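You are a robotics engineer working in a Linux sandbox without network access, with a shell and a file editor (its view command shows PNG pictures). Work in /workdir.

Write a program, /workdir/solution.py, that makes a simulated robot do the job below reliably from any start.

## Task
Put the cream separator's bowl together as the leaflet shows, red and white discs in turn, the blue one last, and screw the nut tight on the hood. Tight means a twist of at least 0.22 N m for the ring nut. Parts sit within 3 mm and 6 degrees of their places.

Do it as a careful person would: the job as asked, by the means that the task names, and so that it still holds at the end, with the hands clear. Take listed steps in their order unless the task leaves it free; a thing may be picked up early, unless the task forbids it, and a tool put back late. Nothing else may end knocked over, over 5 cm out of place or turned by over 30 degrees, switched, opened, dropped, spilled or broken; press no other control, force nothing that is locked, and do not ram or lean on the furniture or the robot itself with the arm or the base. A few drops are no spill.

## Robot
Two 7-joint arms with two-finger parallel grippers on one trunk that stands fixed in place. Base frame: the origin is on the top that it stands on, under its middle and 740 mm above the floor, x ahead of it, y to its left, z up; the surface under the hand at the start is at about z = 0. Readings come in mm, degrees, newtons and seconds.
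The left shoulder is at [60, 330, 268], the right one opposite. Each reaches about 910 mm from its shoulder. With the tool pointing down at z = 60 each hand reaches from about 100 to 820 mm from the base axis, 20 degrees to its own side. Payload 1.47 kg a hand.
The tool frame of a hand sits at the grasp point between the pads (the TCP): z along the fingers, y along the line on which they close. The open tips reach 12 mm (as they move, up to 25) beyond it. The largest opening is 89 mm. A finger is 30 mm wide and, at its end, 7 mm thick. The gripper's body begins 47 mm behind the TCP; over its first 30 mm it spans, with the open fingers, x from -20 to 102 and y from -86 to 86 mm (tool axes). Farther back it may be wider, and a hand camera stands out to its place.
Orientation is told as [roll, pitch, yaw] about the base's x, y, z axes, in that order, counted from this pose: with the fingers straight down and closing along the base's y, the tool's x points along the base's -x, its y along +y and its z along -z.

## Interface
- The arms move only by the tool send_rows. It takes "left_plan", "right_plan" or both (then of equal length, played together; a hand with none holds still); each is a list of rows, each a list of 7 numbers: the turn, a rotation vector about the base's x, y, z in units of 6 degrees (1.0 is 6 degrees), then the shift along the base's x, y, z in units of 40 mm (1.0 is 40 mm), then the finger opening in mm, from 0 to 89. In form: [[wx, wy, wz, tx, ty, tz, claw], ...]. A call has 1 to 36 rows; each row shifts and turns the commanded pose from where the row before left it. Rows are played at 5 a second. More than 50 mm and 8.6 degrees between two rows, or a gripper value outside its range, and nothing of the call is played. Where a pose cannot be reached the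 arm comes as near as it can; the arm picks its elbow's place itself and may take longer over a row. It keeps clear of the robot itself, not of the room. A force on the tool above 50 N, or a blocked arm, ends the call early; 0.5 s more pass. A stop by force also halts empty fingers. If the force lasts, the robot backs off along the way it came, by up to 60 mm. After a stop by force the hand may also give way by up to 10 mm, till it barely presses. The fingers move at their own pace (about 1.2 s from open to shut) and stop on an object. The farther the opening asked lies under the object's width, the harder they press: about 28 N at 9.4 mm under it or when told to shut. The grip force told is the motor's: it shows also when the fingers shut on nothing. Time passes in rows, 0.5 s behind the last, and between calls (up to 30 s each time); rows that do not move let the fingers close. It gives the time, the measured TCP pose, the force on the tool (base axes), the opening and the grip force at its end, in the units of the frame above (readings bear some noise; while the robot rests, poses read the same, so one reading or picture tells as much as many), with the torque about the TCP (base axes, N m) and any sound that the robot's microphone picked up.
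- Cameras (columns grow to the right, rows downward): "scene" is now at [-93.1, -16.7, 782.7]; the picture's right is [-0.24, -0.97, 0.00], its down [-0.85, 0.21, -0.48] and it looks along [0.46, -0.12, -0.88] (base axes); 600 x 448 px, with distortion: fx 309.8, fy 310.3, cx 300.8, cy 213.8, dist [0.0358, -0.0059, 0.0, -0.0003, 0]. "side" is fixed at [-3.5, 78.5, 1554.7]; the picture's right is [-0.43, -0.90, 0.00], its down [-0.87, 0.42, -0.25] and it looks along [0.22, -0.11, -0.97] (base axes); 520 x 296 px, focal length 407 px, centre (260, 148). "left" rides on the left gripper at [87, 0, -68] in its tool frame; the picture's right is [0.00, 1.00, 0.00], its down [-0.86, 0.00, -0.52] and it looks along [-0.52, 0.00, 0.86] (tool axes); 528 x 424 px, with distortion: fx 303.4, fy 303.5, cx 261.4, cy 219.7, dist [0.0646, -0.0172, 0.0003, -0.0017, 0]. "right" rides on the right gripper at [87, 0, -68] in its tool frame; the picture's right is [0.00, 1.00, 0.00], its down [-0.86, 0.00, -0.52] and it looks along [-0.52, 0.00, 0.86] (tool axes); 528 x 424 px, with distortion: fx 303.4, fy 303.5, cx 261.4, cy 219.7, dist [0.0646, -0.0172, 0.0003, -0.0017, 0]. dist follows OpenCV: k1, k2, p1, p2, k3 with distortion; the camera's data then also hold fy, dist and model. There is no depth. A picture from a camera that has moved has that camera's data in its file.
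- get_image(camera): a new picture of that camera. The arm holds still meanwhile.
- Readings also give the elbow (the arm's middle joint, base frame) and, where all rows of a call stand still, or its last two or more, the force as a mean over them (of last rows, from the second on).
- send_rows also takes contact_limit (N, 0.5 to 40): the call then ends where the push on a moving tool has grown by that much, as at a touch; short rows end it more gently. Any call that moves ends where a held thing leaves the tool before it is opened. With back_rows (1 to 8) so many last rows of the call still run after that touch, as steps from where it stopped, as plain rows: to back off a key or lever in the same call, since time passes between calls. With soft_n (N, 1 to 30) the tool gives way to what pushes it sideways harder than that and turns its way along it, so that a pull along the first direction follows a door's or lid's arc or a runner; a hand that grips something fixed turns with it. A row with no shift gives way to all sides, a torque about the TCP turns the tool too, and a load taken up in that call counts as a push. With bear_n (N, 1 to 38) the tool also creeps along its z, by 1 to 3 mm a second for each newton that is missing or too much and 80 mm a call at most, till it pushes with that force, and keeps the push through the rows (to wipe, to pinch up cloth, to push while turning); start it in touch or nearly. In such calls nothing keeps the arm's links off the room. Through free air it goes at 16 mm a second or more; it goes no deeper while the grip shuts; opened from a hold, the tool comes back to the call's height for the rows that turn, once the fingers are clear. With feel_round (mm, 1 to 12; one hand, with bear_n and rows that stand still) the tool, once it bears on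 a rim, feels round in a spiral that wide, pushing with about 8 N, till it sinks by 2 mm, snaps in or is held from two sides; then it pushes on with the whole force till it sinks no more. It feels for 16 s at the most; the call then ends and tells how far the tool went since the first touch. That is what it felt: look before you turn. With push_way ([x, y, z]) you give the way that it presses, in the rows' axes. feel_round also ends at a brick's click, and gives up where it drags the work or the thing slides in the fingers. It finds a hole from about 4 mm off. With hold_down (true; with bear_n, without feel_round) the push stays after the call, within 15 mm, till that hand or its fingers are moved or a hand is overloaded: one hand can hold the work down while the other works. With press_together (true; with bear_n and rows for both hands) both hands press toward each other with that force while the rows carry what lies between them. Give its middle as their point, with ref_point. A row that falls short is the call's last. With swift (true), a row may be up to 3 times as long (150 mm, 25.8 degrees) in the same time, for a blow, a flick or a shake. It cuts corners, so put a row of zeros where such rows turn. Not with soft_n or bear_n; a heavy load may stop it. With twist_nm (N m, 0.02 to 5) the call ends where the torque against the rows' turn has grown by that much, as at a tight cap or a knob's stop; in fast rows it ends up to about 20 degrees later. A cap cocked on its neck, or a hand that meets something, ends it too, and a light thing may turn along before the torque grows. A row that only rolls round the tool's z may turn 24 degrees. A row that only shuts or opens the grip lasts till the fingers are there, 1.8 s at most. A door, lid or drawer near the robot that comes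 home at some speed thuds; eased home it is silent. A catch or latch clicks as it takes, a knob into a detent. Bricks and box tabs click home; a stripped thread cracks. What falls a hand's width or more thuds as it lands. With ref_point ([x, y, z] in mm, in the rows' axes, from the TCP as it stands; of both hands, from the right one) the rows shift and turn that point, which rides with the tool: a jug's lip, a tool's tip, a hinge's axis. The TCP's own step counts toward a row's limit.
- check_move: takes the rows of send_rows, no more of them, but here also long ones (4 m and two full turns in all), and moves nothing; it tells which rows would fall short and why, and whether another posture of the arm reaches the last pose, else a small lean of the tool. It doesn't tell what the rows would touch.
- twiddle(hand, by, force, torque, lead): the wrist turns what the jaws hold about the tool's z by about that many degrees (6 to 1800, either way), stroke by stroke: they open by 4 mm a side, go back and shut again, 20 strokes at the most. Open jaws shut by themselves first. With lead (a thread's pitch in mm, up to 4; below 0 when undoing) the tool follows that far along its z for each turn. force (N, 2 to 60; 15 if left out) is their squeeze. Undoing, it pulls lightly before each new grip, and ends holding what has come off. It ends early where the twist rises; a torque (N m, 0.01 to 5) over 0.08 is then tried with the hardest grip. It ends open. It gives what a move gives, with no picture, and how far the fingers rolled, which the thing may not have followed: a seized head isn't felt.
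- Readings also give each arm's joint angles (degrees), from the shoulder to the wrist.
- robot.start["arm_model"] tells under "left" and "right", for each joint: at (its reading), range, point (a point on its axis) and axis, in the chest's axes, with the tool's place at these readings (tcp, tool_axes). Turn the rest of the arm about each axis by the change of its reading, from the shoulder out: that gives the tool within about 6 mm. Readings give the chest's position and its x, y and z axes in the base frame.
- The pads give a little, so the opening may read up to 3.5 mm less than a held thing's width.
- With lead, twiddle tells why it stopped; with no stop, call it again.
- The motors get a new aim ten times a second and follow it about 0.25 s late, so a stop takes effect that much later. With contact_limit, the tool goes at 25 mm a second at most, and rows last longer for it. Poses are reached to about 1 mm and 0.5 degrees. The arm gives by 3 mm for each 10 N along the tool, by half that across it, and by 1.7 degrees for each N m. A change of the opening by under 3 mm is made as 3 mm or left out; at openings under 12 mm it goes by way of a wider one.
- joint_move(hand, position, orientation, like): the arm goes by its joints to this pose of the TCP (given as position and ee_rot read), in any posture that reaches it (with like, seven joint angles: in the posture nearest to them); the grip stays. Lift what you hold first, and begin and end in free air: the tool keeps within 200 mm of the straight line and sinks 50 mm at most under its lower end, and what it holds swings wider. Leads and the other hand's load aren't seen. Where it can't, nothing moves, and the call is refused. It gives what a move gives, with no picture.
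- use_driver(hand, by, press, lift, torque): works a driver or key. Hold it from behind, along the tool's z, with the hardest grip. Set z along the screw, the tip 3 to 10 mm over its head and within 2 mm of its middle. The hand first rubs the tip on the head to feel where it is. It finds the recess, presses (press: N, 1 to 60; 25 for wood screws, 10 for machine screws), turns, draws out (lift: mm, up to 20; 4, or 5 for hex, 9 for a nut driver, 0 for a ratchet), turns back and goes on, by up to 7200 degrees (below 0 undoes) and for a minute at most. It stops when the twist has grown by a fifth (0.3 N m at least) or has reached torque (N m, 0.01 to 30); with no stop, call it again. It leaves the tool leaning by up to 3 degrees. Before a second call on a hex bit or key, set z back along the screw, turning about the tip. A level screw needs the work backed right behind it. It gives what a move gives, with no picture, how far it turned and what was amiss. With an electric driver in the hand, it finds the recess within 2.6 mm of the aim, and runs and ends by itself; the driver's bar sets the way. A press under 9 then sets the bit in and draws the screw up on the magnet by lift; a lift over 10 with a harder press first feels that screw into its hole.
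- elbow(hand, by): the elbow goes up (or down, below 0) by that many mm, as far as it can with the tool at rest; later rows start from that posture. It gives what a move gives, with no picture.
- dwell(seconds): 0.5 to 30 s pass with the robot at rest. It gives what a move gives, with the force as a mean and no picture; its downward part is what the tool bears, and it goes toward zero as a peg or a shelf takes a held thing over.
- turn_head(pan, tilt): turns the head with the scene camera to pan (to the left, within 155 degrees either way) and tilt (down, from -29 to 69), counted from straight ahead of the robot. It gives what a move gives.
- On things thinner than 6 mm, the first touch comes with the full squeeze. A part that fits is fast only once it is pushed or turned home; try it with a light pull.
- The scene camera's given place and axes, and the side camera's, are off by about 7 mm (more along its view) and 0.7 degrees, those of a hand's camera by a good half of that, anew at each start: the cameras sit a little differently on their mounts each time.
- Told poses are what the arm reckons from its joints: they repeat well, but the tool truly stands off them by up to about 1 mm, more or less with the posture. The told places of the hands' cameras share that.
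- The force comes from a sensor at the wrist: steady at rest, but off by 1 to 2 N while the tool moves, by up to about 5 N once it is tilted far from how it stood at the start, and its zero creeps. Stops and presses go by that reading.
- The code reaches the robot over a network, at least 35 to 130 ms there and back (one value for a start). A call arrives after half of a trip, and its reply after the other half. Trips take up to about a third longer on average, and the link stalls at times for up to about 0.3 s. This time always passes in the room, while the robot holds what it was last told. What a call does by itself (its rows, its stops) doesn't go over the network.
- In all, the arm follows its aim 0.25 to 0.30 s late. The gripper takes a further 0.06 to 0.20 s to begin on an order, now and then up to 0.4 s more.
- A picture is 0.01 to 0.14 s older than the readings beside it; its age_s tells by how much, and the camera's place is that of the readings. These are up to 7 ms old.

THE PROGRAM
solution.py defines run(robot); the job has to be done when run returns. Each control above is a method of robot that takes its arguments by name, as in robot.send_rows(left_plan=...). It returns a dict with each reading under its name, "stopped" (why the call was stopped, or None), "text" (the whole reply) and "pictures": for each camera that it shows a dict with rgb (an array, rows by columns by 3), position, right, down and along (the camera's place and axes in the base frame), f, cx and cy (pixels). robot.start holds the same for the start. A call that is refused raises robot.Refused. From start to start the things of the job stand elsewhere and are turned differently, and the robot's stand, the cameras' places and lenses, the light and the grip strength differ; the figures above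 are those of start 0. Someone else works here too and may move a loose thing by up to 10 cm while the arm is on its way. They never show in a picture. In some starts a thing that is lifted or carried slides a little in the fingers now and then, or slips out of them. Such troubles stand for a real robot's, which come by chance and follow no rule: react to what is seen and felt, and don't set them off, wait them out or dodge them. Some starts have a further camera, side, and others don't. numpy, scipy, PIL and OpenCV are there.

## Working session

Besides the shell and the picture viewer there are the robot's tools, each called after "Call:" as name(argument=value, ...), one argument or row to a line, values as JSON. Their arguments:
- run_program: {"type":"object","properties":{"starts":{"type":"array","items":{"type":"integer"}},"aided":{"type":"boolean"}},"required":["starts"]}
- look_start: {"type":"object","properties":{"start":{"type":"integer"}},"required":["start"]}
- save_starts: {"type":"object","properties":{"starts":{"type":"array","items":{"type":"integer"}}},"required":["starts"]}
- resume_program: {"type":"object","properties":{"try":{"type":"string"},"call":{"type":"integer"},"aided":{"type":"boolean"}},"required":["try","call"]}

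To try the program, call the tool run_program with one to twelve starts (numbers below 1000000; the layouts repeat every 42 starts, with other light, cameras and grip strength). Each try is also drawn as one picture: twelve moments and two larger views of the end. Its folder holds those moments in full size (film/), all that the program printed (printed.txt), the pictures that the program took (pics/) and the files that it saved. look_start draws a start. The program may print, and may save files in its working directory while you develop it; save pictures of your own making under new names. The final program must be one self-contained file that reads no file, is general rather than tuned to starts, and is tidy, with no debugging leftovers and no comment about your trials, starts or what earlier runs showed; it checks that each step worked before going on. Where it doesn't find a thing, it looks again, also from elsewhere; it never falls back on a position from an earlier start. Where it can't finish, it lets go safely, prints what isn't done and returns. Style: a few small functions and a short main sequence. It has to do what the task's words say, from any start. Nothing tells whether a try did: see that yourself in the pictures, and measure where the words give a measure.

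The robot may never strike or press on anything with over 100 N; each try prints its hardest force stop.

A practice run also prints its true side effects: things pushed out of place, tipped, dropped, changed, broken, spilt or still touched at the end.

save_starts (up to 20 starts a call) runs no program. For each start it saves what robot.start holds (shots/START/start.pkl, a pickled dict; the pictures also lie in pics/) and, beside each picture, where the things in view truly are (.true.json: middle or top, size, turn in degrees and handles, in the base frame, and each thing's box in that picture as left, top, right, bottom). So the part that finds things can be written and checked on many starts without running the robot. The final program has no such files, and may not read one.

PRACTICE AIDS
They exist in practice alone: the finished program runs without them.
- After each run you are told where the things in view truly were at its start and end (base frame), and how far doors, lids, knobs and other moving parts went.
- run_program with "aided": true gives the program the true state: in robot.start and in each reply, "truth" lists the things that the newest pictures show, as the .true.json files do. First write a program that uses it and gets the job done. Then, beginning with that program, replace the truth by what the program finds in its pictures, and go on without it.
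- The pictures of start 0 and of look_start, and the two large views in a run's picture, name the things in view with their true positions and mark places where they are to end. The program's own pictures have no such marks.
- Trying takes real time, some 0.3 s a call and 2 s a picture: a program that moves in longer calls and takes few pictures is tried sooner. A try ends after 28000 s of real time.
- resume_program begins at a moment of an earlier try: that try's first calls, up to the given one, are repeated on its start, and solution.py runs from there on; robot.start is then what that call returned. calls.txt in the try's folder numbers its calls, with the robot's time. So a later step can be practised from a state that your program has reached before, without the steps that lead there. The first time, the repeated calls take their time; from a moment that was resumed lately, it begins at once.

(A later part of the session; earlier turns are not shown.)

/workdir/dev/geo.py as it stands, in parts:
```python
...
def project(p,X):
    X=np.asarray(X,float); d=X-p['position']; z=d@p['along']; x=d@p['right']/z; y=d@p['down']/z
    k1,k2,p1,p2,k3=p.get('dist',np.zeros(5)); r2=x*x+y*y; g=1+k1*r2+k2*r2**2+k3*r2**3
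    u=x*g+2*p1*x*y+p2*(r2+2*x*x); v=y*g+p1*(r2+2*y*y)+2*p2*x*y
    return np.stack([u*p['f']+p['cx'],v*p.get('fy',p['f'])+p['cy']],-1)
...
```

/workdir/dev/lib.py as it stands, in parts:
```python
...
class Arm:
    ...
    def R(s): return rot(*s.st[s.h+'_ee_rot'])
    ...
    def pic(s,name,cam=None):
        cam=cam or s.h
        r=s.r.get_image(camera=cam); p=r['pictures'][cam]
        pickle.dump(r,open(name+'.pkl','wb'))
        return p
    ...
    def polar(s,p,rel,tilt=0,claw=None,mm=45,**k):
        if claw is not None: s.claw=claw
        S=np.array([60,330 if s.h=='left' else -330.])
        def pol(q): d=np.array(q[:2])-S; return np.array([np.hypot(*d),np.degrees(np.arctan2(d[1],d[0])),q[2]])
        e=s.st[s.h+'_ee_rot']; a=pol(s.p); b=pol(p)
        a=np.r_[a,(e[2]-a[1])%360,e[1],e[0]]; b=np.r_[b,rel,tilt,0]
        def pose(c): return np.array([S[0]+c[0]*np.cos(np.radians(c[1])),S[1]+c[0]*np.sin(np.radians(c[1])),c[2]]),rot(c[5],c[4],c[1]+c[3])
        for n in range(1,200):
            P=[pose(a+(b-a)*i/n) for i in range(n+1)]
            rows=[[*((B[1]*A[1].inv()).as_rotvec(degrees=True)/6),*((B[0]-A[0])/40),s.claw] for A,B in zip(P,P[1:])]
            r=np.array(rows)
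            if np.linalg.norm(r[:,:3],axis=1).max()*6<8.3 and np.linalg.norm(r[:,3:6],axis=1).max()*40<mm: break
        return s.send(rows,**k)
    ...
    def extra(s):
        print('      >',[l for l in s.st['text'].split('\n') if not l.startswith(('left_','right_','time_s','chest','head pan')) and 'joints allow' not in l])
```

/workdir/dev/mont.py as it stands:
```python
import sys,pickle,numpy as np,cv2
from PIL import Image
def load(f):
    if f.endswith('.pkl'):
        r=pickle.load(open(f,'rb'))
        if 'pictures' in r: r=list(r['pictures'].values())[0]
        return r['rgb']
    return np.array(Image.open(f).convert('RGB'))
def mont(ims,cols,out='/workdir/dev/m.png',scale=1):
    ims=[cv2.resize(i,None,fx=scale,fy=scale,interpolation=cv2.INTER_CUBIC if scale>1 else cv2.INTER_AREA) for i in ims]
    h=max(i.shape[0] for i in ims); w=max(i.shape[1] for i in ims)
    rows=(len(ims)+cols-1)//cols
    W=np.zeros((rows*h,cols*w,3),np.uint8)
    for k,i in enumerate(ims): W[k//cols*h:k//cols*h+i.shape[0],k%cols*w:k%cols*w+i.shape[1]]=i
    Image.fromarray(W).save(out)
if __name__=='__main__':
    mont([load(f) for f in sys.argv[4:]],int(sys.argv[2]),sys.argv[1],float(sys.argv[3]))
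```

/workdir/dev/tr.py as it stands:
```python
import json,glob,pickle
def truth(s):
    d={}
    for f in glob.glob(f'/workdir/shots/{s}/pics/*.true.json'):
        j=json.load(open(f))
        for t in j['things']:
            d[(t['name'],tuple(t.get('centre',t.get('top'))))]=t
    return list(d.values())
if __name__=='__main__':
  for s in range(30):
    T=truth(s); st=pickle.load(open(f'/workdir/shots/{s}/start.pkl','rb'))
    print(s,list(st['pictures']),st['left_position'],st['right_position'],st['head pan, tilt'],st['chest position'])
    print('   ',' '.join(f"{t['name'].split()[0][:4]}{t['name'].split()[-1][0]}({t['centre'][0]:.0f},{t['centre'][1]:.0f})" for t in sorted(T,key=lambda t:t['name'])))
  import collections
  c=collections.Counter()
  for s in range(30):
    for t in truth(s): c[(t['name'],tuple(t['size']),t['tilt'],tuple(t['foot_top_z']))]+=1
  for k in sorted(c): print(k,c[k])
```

View /workdir/dev/m.png

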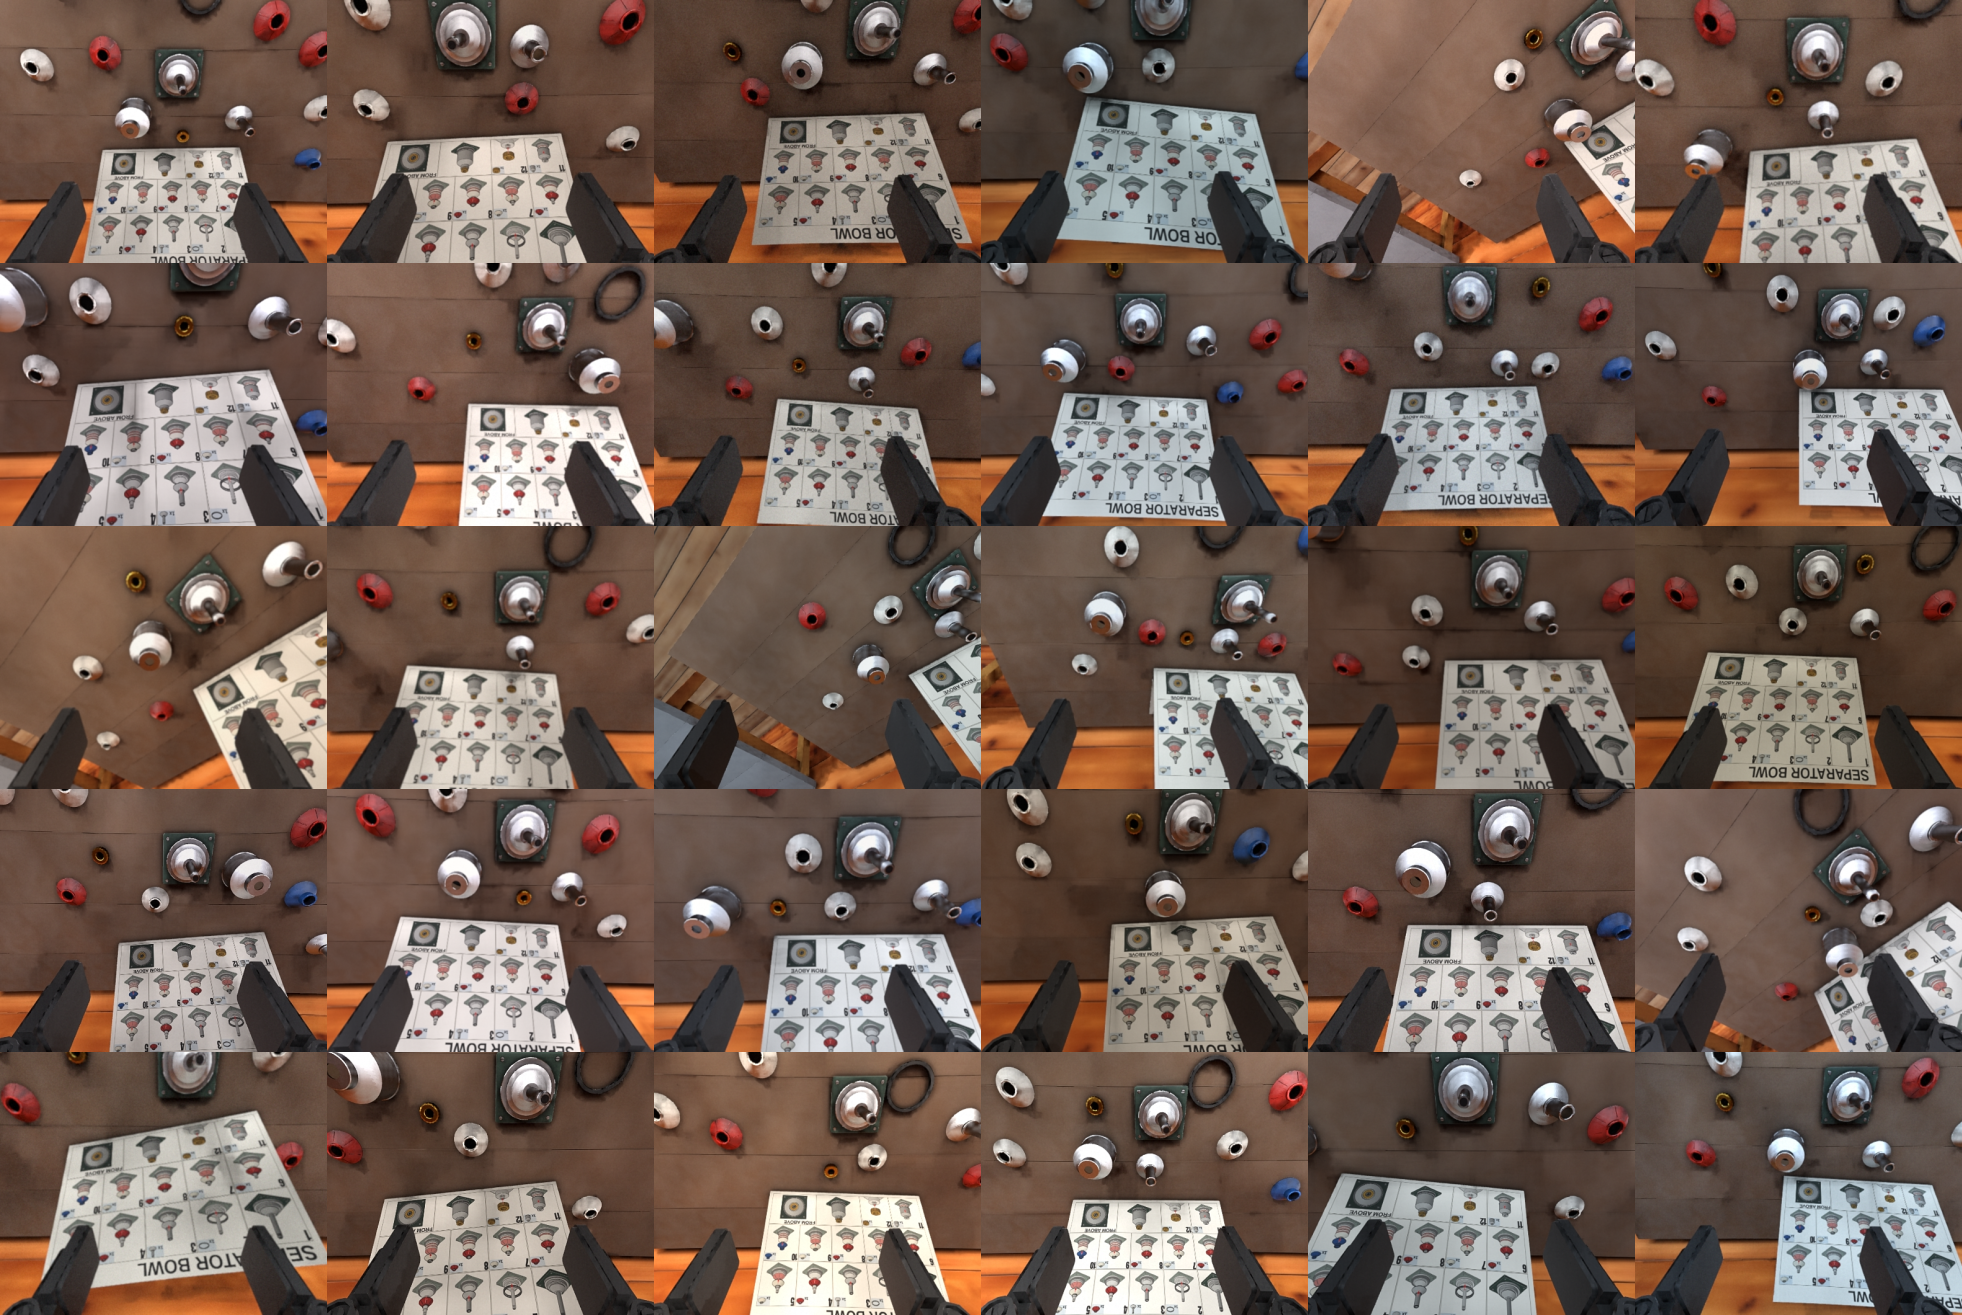

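View /workdir/dev/m2.png

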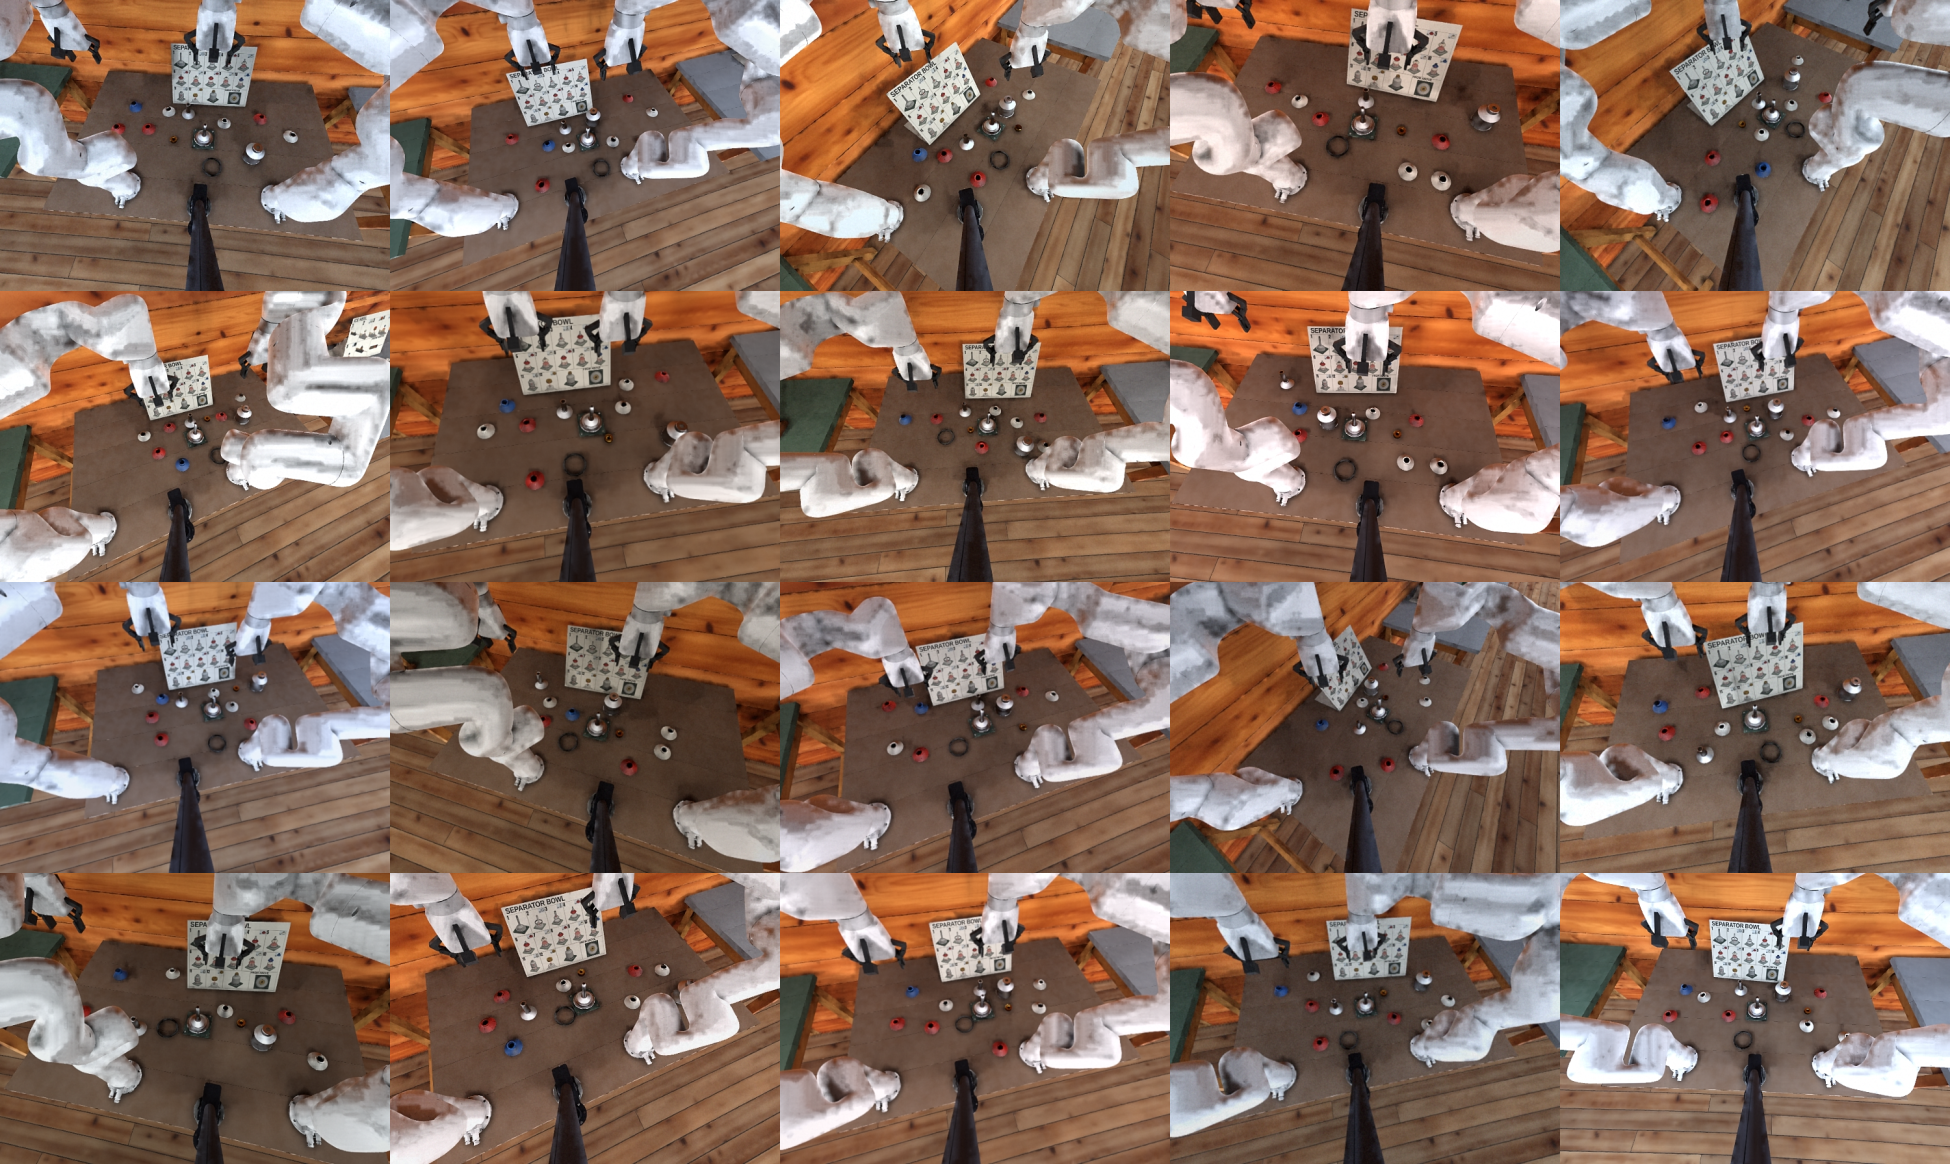

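```bash
cd /workdir; python3 - <<'E'
s=open('dev/lib.py').read()
s=s.replace("a=np.r_[a,(e[2]-a[1])%360,e[1],e[0]]","j=180+s.st[s.h+'_joint angles'][6]*(1 if s.h=='left' else -1); a=np.r_[a,j+(e[2]-a[1]-j+180)%360-180,e[1],e[0]]")
open('dev/lib.py','w').write(s)
E
cat > dev/e8.py <<'E'
def run(robot):
    L=Arm(robot,'left'); R=Arm(robot,'right')
    def at(A,az,n=None):
        sg=1 if A.h=='left' else -1; a=np.radians(az*sg)
        A.polar([60+430*np.cos(a),330*sg+430*np.sin(a),380],180-90*sg,25); print(n,A.p,A.st[A.h+'_joint angles'],A.st[A.h+'_elbow']); A.extra()
        if n:
            r=robot.get_image(camera=A.h); r['state']={k:v for k,v in A.st.items() if k!='truth'}; pickle.dump(r,open(n+'.pkl','wb'))
    at(L,60,'sv_L0'); at(R,60,'sv_R0'); R.pic('sv_S0','scene')
    at(L,5,'sv_L1'); at(L,-45,'sv_L2'); at(L,60); at(R,5,'sv_R1'); at(R,-45,'sv_R2')
E
cat dev/lib.py dev/e8.py > solution.py
```

```text
(no output)
```

Call:
run_program(
  starts=[3,23],
  aided=true,
)

```text
start 3: the program ran to its end; ended at 27 s after 14 calls; force stops 0; side effects: none; picture: runs/010_start3/film.png
truly, at the start (base frame, mm): sealing ring middle [141.0, 94.0, 4.0], turned 52.0 degrees; disc carrier middle [249.0, -84.0, 42.0], turned 72.0 degrees; ribbed disc middle [443.0, 506.0, 13.0], turned -174.0 degrees; smooth disc middle [389.0, 51.0, 13.0], turned 141.0 degrees; ribbed disc middle [366.0, -269.0, 13.0], turned 2.0 degrees; smooth disc middle [270.0, 513.0, 13.0], turned -112.0 degrees; ribbed disc middle [235.0, 364.0, 13.0], turned 49.0 degrees; smooth disc middle [270.0, -229.0, 13.0], turned 106.0 degrees; cream disc middle [391.0, 388.0, 18.0], turned 99.0 degrees; bowl hood middle [387.0, -96.0, 52.0], turned -175.0 degrees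; ring nut middle [158.0, -217.0, 8.0], turned -114.0 degrees; separator leaflet middle [578.0, 78.0, 133.0], turned -96.0 degrees
truly, at the end (base frame, mm): sealing ring middle [141.0, 94.0, 4.0], turned 52.0 degrees; disc carrier middle [249.0, -84.0, 42.0], turned 72.0 degrees; ribbed disc middle [443.0, 506.0, 13.0], turned -174.0 degrees; smooth disc middle [389.0, 51.0, 13.0], turned 141.0 degrees; ribbed disc middle [366.0, -269.0, 13.0], turned 2.0 degrees; smooth disc middle [270.0, 513.0, 13.0], turned -112.0 degrees; ribbed disc middle [235.0, 364.0, 13.0], turned 49.0 degrees; smooth disc middle [270.0, -229.0, 13.0], turned 106.0 degrees; cream disc middle [391.0, 388.0, 18.0], turned 99.0 degrees; bowl hood middle [387.0, -96.0, 52.0], turned -175.0 degrees; ring nut middle [158.0, -217.0, 8.0], turned -114.0 degrees; separator leaflet middle [578.0, 78.0, 133.0], turned -96.0 degrees
sv_L0 [274.4 702.4 380.2] [-24.3, -9.9, -44.5, 102.3, 18.0, 88.5, -99.4] [32.9, 358.0, 562.9]
      > []
sv_R0 [ 275.1 -702.1  379.9] [-16.2, -11.6, -51.0, 102.5, 15.8, 87.8, -97.5] [23.1, -361.8, 561.8]
      > []
sv_L1 [488.9 368.7 380.5] [0.6, -6.6, -18.0, 101.4, 22.3, 90.6, -103.1] [75.9, 345.9, 565.1]
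      > []
sv_L2 [363.3  25.8 380. ] [23.7, -6.7, 7.2, 101.6, 24.7, 91.4, -104.8] [74.0, 317.1, 565.0]
      > []
None [276.1 701.3 379.2] [-25.0, -9.7, -43.9, 102.4, 18.4, 88.5, -99.6] [33.9, 358.1, 562.9]
      > []
sv_R1 [ 488.7 -367.1  379.3] [8.0, -7.2, -24.4, 101.8, 21.2, 89.9, -102.0] [74.1, -349.8, 565.0]
      > []
sv_R2 [363.3 -26.3 380.2] [30.1, -6.8, 1.0, 102.0, 24.6, 91.0, -104.6] [75.1, -320.1, 565.0]
      > []

start 23: the program ran to its end; ended at 19 s after 14 calls; force stops 0; side effects: none; picture: runs/010_start23/film.png
truly, at the start (base frame, mm): sealing ring middle [261.0, -261.0, 4.0], turned -85.0 degrees; disc carrier middle [302.0, -57.0, 42.0], turned 52.0 degrees; ribbed disc middle [68.0, -154.0, 13.0], turned -48.0 degrees; smooth disc middle [386.0, -499.0, 13.0], turned -137.0 degrees; ribbed disc middle [749.0, -334.0, 13.0], turned 128.0 degrees; smooth disc middle [477.0, -115.0, 13.0], turned -160.0 degrees; ribbed disc middle [91.0, 102.0, 13.0], turned -151.0 degrees; smooth disc middle [553.0, -567.0, 13.0], turned -156.0 degrees; cream disc middle [377.0, 149.0, 18.0], turned -7.0 degrees; bowl hood middle [559.0, -193.0, 52.0], turned -131.0 degrees; ring nut middle [473.0, -267.0, 8.0], turned 24.0 degrees
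truly, at the end (base frame, mm): sealing ring middle [261.0, -261.0, 4.0], turned -85.0 degrees; disc carrier middle [302.0, -57.0, 42.0], turned 52.0 degrees; ribbed disc middle [68.0, -154.0, 13.0], turned -48.0 degrees; smooth disc middle [386.0, -499.0, 13.0], turned -137.0 degrees; ribbed disc middle [749.0, -334.0, 13.0], turned 128.0 degrees; smooth disc middle [477.0, -115.0, 13.0], turned -160.0 degrees; ribbed disc middle [91.0, 102.0, 13.0], turned -151.0 degrees; smooth disc middle [553.0, -567.0, 13.0], turned -156.0 degrees; cream disc middle [377.0, 149.0, 18.0], turned -7.0 degrees; bowl hood middle [559.0, -193.0, 52.0], turned -131.0 degrees; ring nut middle [473.0, -267.0, 8.0], turned 24.0 degrees; separator leaflet middle [665.0, -36.0, 133.0], turned -42.0 degrees
sv_L0 [463.5 282.7 388.3] [13.7, -9.0, -11.1, 99.7, 7.3, 94.0, -117.7] [67.1, 339.1, 564.9]
      > ['the left wrist leant on something, up to 48 N', 'hardest press of base, trunk or arm so far: 48 N', 'stops so far: 1', 'stopped in row 10 (left hand): the arm was blocked (hand on something outside); the commanded pose is now the measured one']
sv_R0 [ 274.3 -703.1  380.2] [15.9, -32.6, -67.5, 102.8, -5.4, 85.7, -79.2] [-62.8, -415.0, 525.9]
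      > ['the left wrist leant on something, up to 5 N', 'hardest press of base, trunk or arm so far: 48 N', 'stops so far: 1']
sv_L1 [463.4 274.8 390. ] [13.6, -9.0, -11.0, 99.6, 9.1, 94.0, -116.0] [68.0, 339.0, 565.0]
      > ['the left wrist leant on something, up to 60 N', 'hardest press of base, trunk or arm so far: 55 N', 'stops so far: 2', 'stopped in row 3 (left hand): the arm was blocked; the commanded pose is now the measured one']
sv_L2 [364.1  26.9 379.2] [27.0, -6.4, 3.9, 101.5, 24.5, 91.5, -105.1] [76.1, 317.9, 565.0]
      > ['the left wrist leant on something, up to 5 N', 'hardest press of base, trunk or arm so far: 55 N', 'stops so far: 2']
None [468.2 201.7 379. ] [13.6, -6.6, -9.2, 101.8, 23.3, 91.0, -103.7] [79.1, 334.0, 565.2]
      > ['the left wrist leant on something, up to 44 N', 'hardest press of base, trunk or arm so far: 55 N', 'stops so far: 3', 'stopped in row 7 (left hand): the arm was blocked (hand on something outside); the commanded pose is now the measured one']
sv_R1 [ 488.7 -366.   379.7] [55.1, -17.3, -62.5, 102.4, 9.6, 86.7, -92.0] [62.0, -409.2, 555.0]
      > ['the left wrist leant on something, up to 9 N', 'hardest press of base, trunk or arm so far: 55 N', 'stops so far: 3']
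sv_R2 [365.1 -26.2 379.5] [76.4, -9.0, -40.9, 102.2, 18.8, 88.7, -100.0] [92.1, -345.0, 563.9]
      > ['the left wrist leant on something, up to 9 N', 'hardest press of base, trunk or arm so far: 55 N', 'stops so far: 3']
```

```bash
cd /workdir/runs; ls; python3 ../dev/mont.py ../dev/m.png 4 0.8 01[01]*/sv_*.pkl
```

```text
003_start0
004_start0
005_start0
006_start0
007_start0
008_start0
009_start0
010_start23
010_start3
```

View /workdir/dev/m.png

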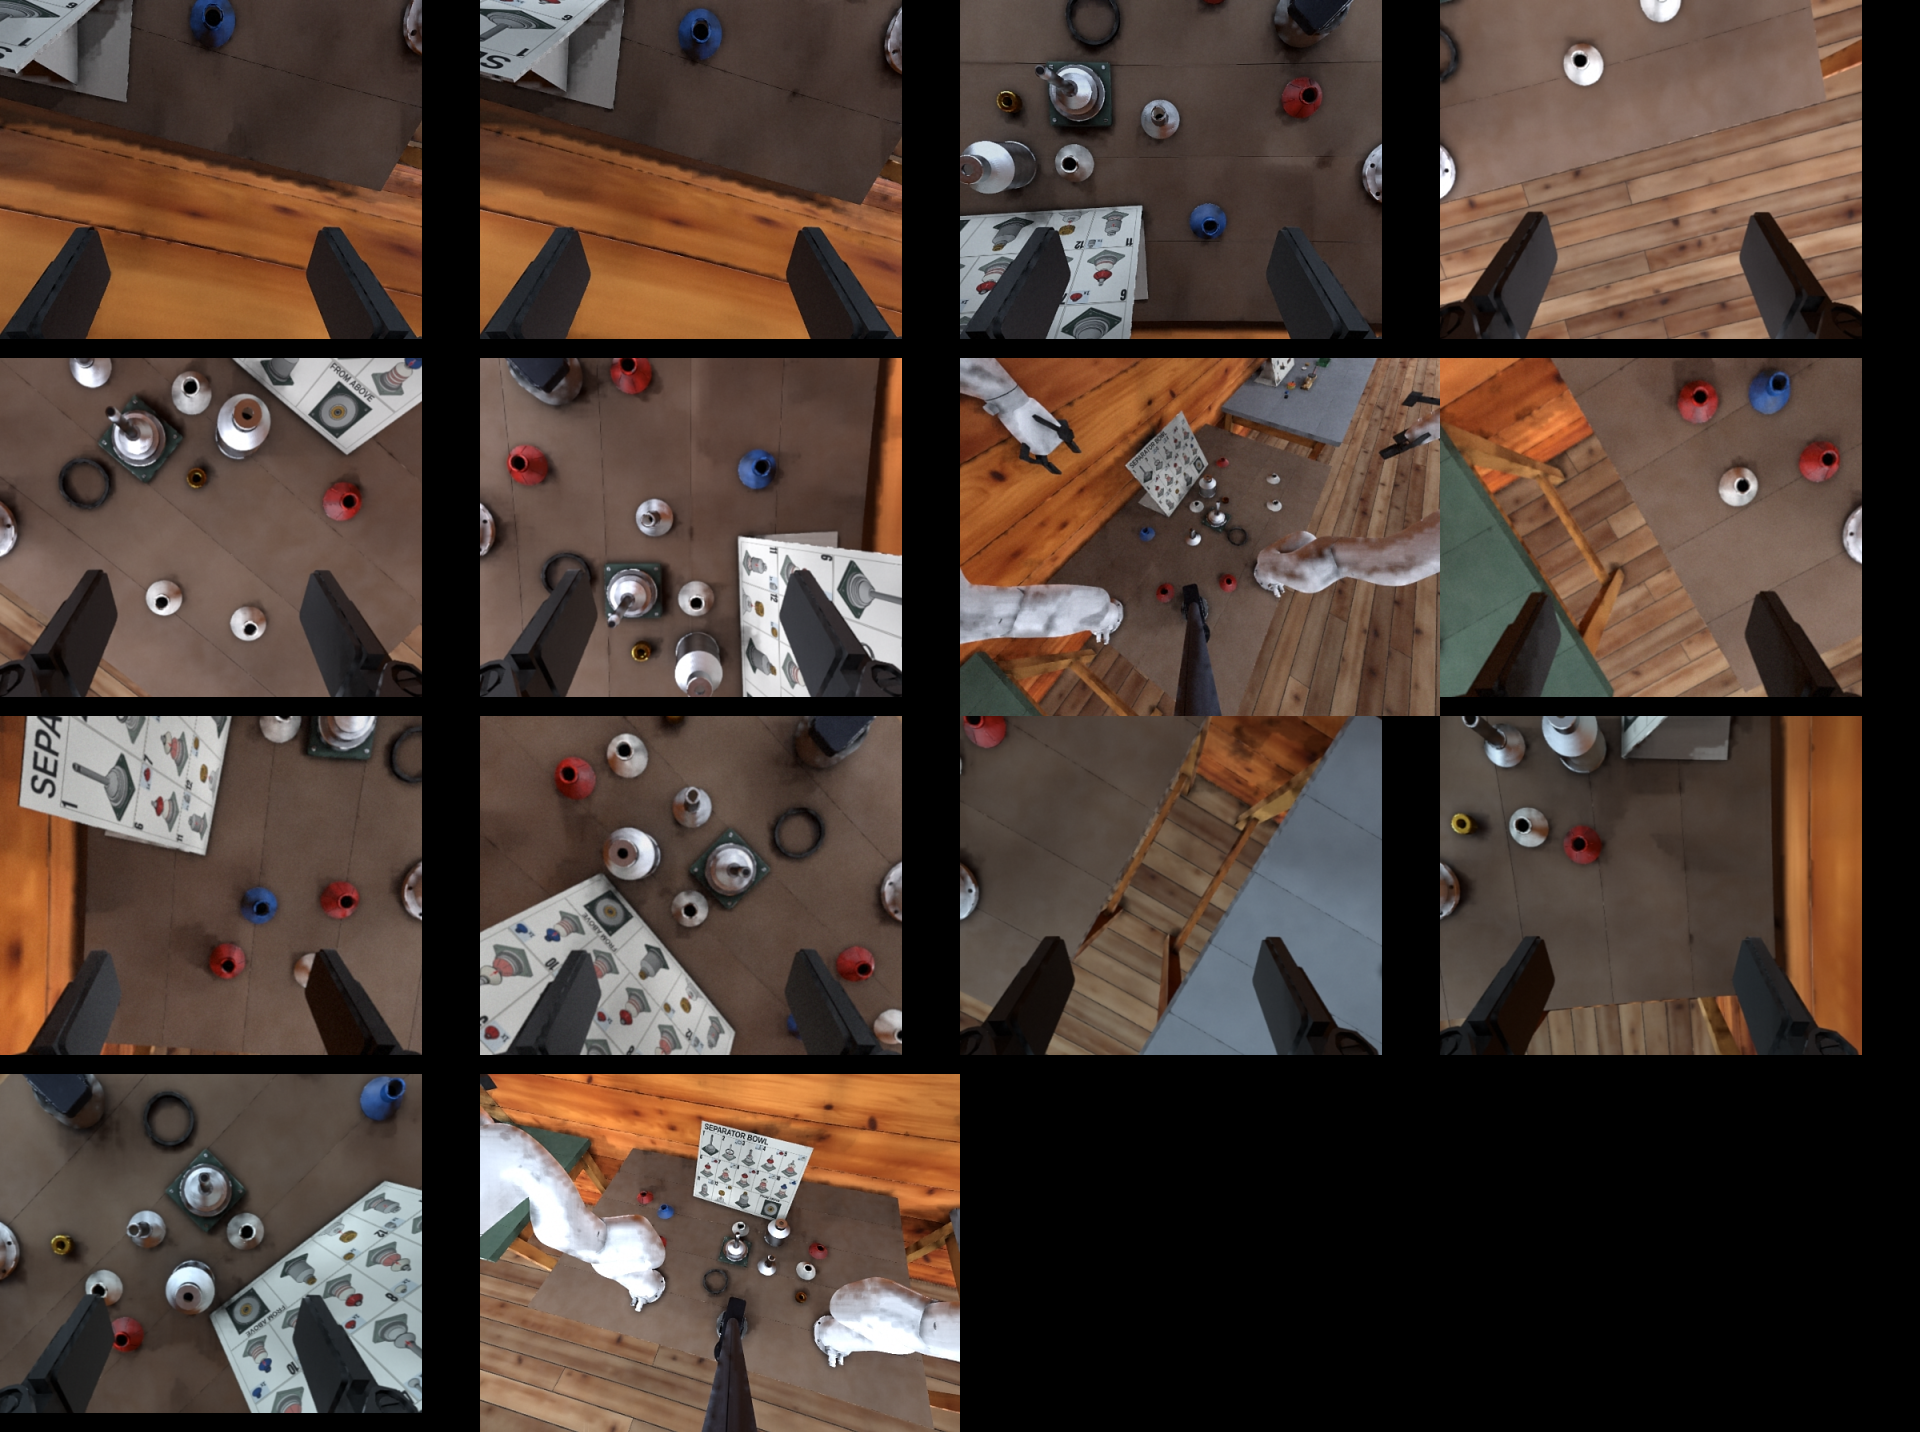

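```bash
cd /workdir/dev; cat > col.py <<'E'
import pickle,numpy as np,cv2,json,collections
from geo import project
from tr import truth
np.set_printoptions(precision=2,suppress=True,linewidth=200)
S=collections.defaultdict(list)
ring=lambda r,z:np.array([[r*np.cos(a),r*np.sin(a),z] for a in np.linspace(0,6.28,24)])
PT={'ribbed disc':ring(27,11),'smooth disc':ring(27,11),'cream disc':ring(28,10),'disc carrier':ring(28,10),'bowl hood':ring(34,75),'ring nut':ring(13,16),'sealing ring':ring(43,6)}
for s in range(30):
    st=pickle.load(open(f'../shots/{s}/start.pkl','rb'))
    for c in ['left','right','scene']:
        p=st['pictures'][c]; H,W=p['rgb'].shape[:2]
        lg=np.log(cv2.GaussianBlur(p['rgb'].astype(np.float32),(0,0),0.8)+8)
        def samp(X):
            uv=project(p,X).round().astype(int); ok=(uv[:,0]>=0)&(uv[:,0]<W)&(uv[:,1]>=0)&(uv[:,1]<(270 if c!='scene' else H)); return lg[uv[ok,1],uv[ok,0]]
        g=np.array([[x,y,0] for x in range(150,500,15) for y in range(-450,450,15)]); t=samp(g); t0=np.median(t,0)
        f=lambda l:np.c_[(l-t0).mean(1),(l-t0)@[1,-1,0],(l-t0)@[0,1,-1]]
        S['t0'+c[0]].append(np.array([[t0.mean(),t0[0]-t0[1],t0[1]-t0[2]]]))
        if c=='scene':
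            if s not in(4,12,14,23): S['wall'].append(f(samp(np.array([[x,y,0] for x in range(880,950,15) for y in [*range(400,600,15),*range(-800,-600,15)]]))))
            S['tableS'].append(f(t)); continue
        S['table'].append(f(t))
        for th in truth(s):
            if th['name'] in PT: S[th['name']].append(f(samp(PT[th['name']]+[*th['centre'][:2],0])))
            else:
                a=np.radians(th['yaw']+90); n=np.array([np.cos(a),np.sin(a),0]); v=np.array([-n[1],n[0],0]); o=np.array([*th['centre'][:2],0])-96*n
                S['leaf'].append(f(samp(np.array([o+n*z*.56+v*y+[0,0,z] for z in range(10,250,15) for y in range(-200,200,15)]))))
        F=f(lg.reshape(-1,3)).reshape(H,W,3)[:270]; m=cv2.erode(((F[...,1]<-.35)&(F[...,2]>-.2)&(F[...,0]<0)).astype(np.uint8),np.ones((3,3)))
        S['green'].append(F[m>0])
for k,v in S.items():
    v=np.concatenate(v); print(f'{k:14}',*[np.percentile(v[:,i],[3,15,50,85,97]) for i in range(3)])
E
python3 col.py
```

```text
t0l            [4.23 4.32 4.48 4.57 4.68] [0.17 0.2  0.26 0.31 0.33] [0.09 0.11 0.16 0.21 0.23]
table          [-0.78 -0.25 -0.    0.14  0.88] [-0.28 -0.11 -0.01  0.03  0.31] [-0.19 -0.1  -0.    0.02  0.04]
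sealing ring   [-1.39 -0.98 -0.58 -0.37 -0.2 ] [-0.23 -0.21 -0.14  0.01  0.12] [-0.19 -0.18 -0.14 -0.02  0.02]
disc carrier   [-0.69 -0.21  0.42  1.01  1.16] [-0.28 -0.26 -0.18 -0.01  0.14] [-0.21 -0.19 -0.13 -0.03  0.09]
ribbed disc    [-0.99 -0.7  -0.24  0.18  0.38] [0.05 0.34 0.73 1.07 1.23] [-0.19 -0.17 -0.06  0.09  0.28]
smooth disc    [-0.34  0.02  0.63  0.86  0.96] [-0.24 -0.23 -0.17  0.01  0.2 ] [-0.16 -0.14 -0.11 -0.    0.15]
cream disc     [-0.94 -0.57 -0.07  0.24  0.37] [-0.7  -0.6  -0.45 -0.16  0.04] [-0.7  -0.66 -0.55 -0.38 -0.09]
bowl hood      [-0.37 -0.07  0.63  1.06  1.2 ] [-0.28 -0.25 -0.19  0.11  0.33] [-0.21 -0.18 -0.12  0.05  0.34]
ring nut       [-1.51 -0.99 -0.63 -0.15  0.19] [-0.01  0.06  0.28  0.48  0.6 ] [0.02 0.33 0.77 1.1  1.33]
leaf           [-0.15  0.38  0.82  0.98  1.07] [-0.3  -0.26 -0.23 -0.22 -0.11] [-0.17 -0.15 -0.13 -0.11 -0.07]
green          [-0.74 -0.57 -0.37 -0.22 -0.13] [-0.47 -0.45 -0.42 -0.39 -0.37] [-0.12 -0.1  -0.08 -0.06 -0.04]
t0r            [4.15 4.27 4.44 4.52 4.61] [0.15 0.19 0.26 0.29 0.31] [0.09 0.11 0.16 0.2  0.25]
t0s            [4.13 4.27 4.39 4.47 4.51] [0.18 0.2  0.27 0.29 0.32] [0.08 0.11 0.16 0.21 0.22]
wall           [-0.58  0.    0.25  0.71  1.01] [-0.26 -0.24  0.32  0.42  0.49] [-0.21 -0.19  0.53  0.61  0.64]
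tableS         [-0.52 -0.19 -0.    0.11  0.85] [-0.25 -0.08 -0.01  0.02  0.29] [-0.19 -0.09 -0.    0.02  0.04]
```

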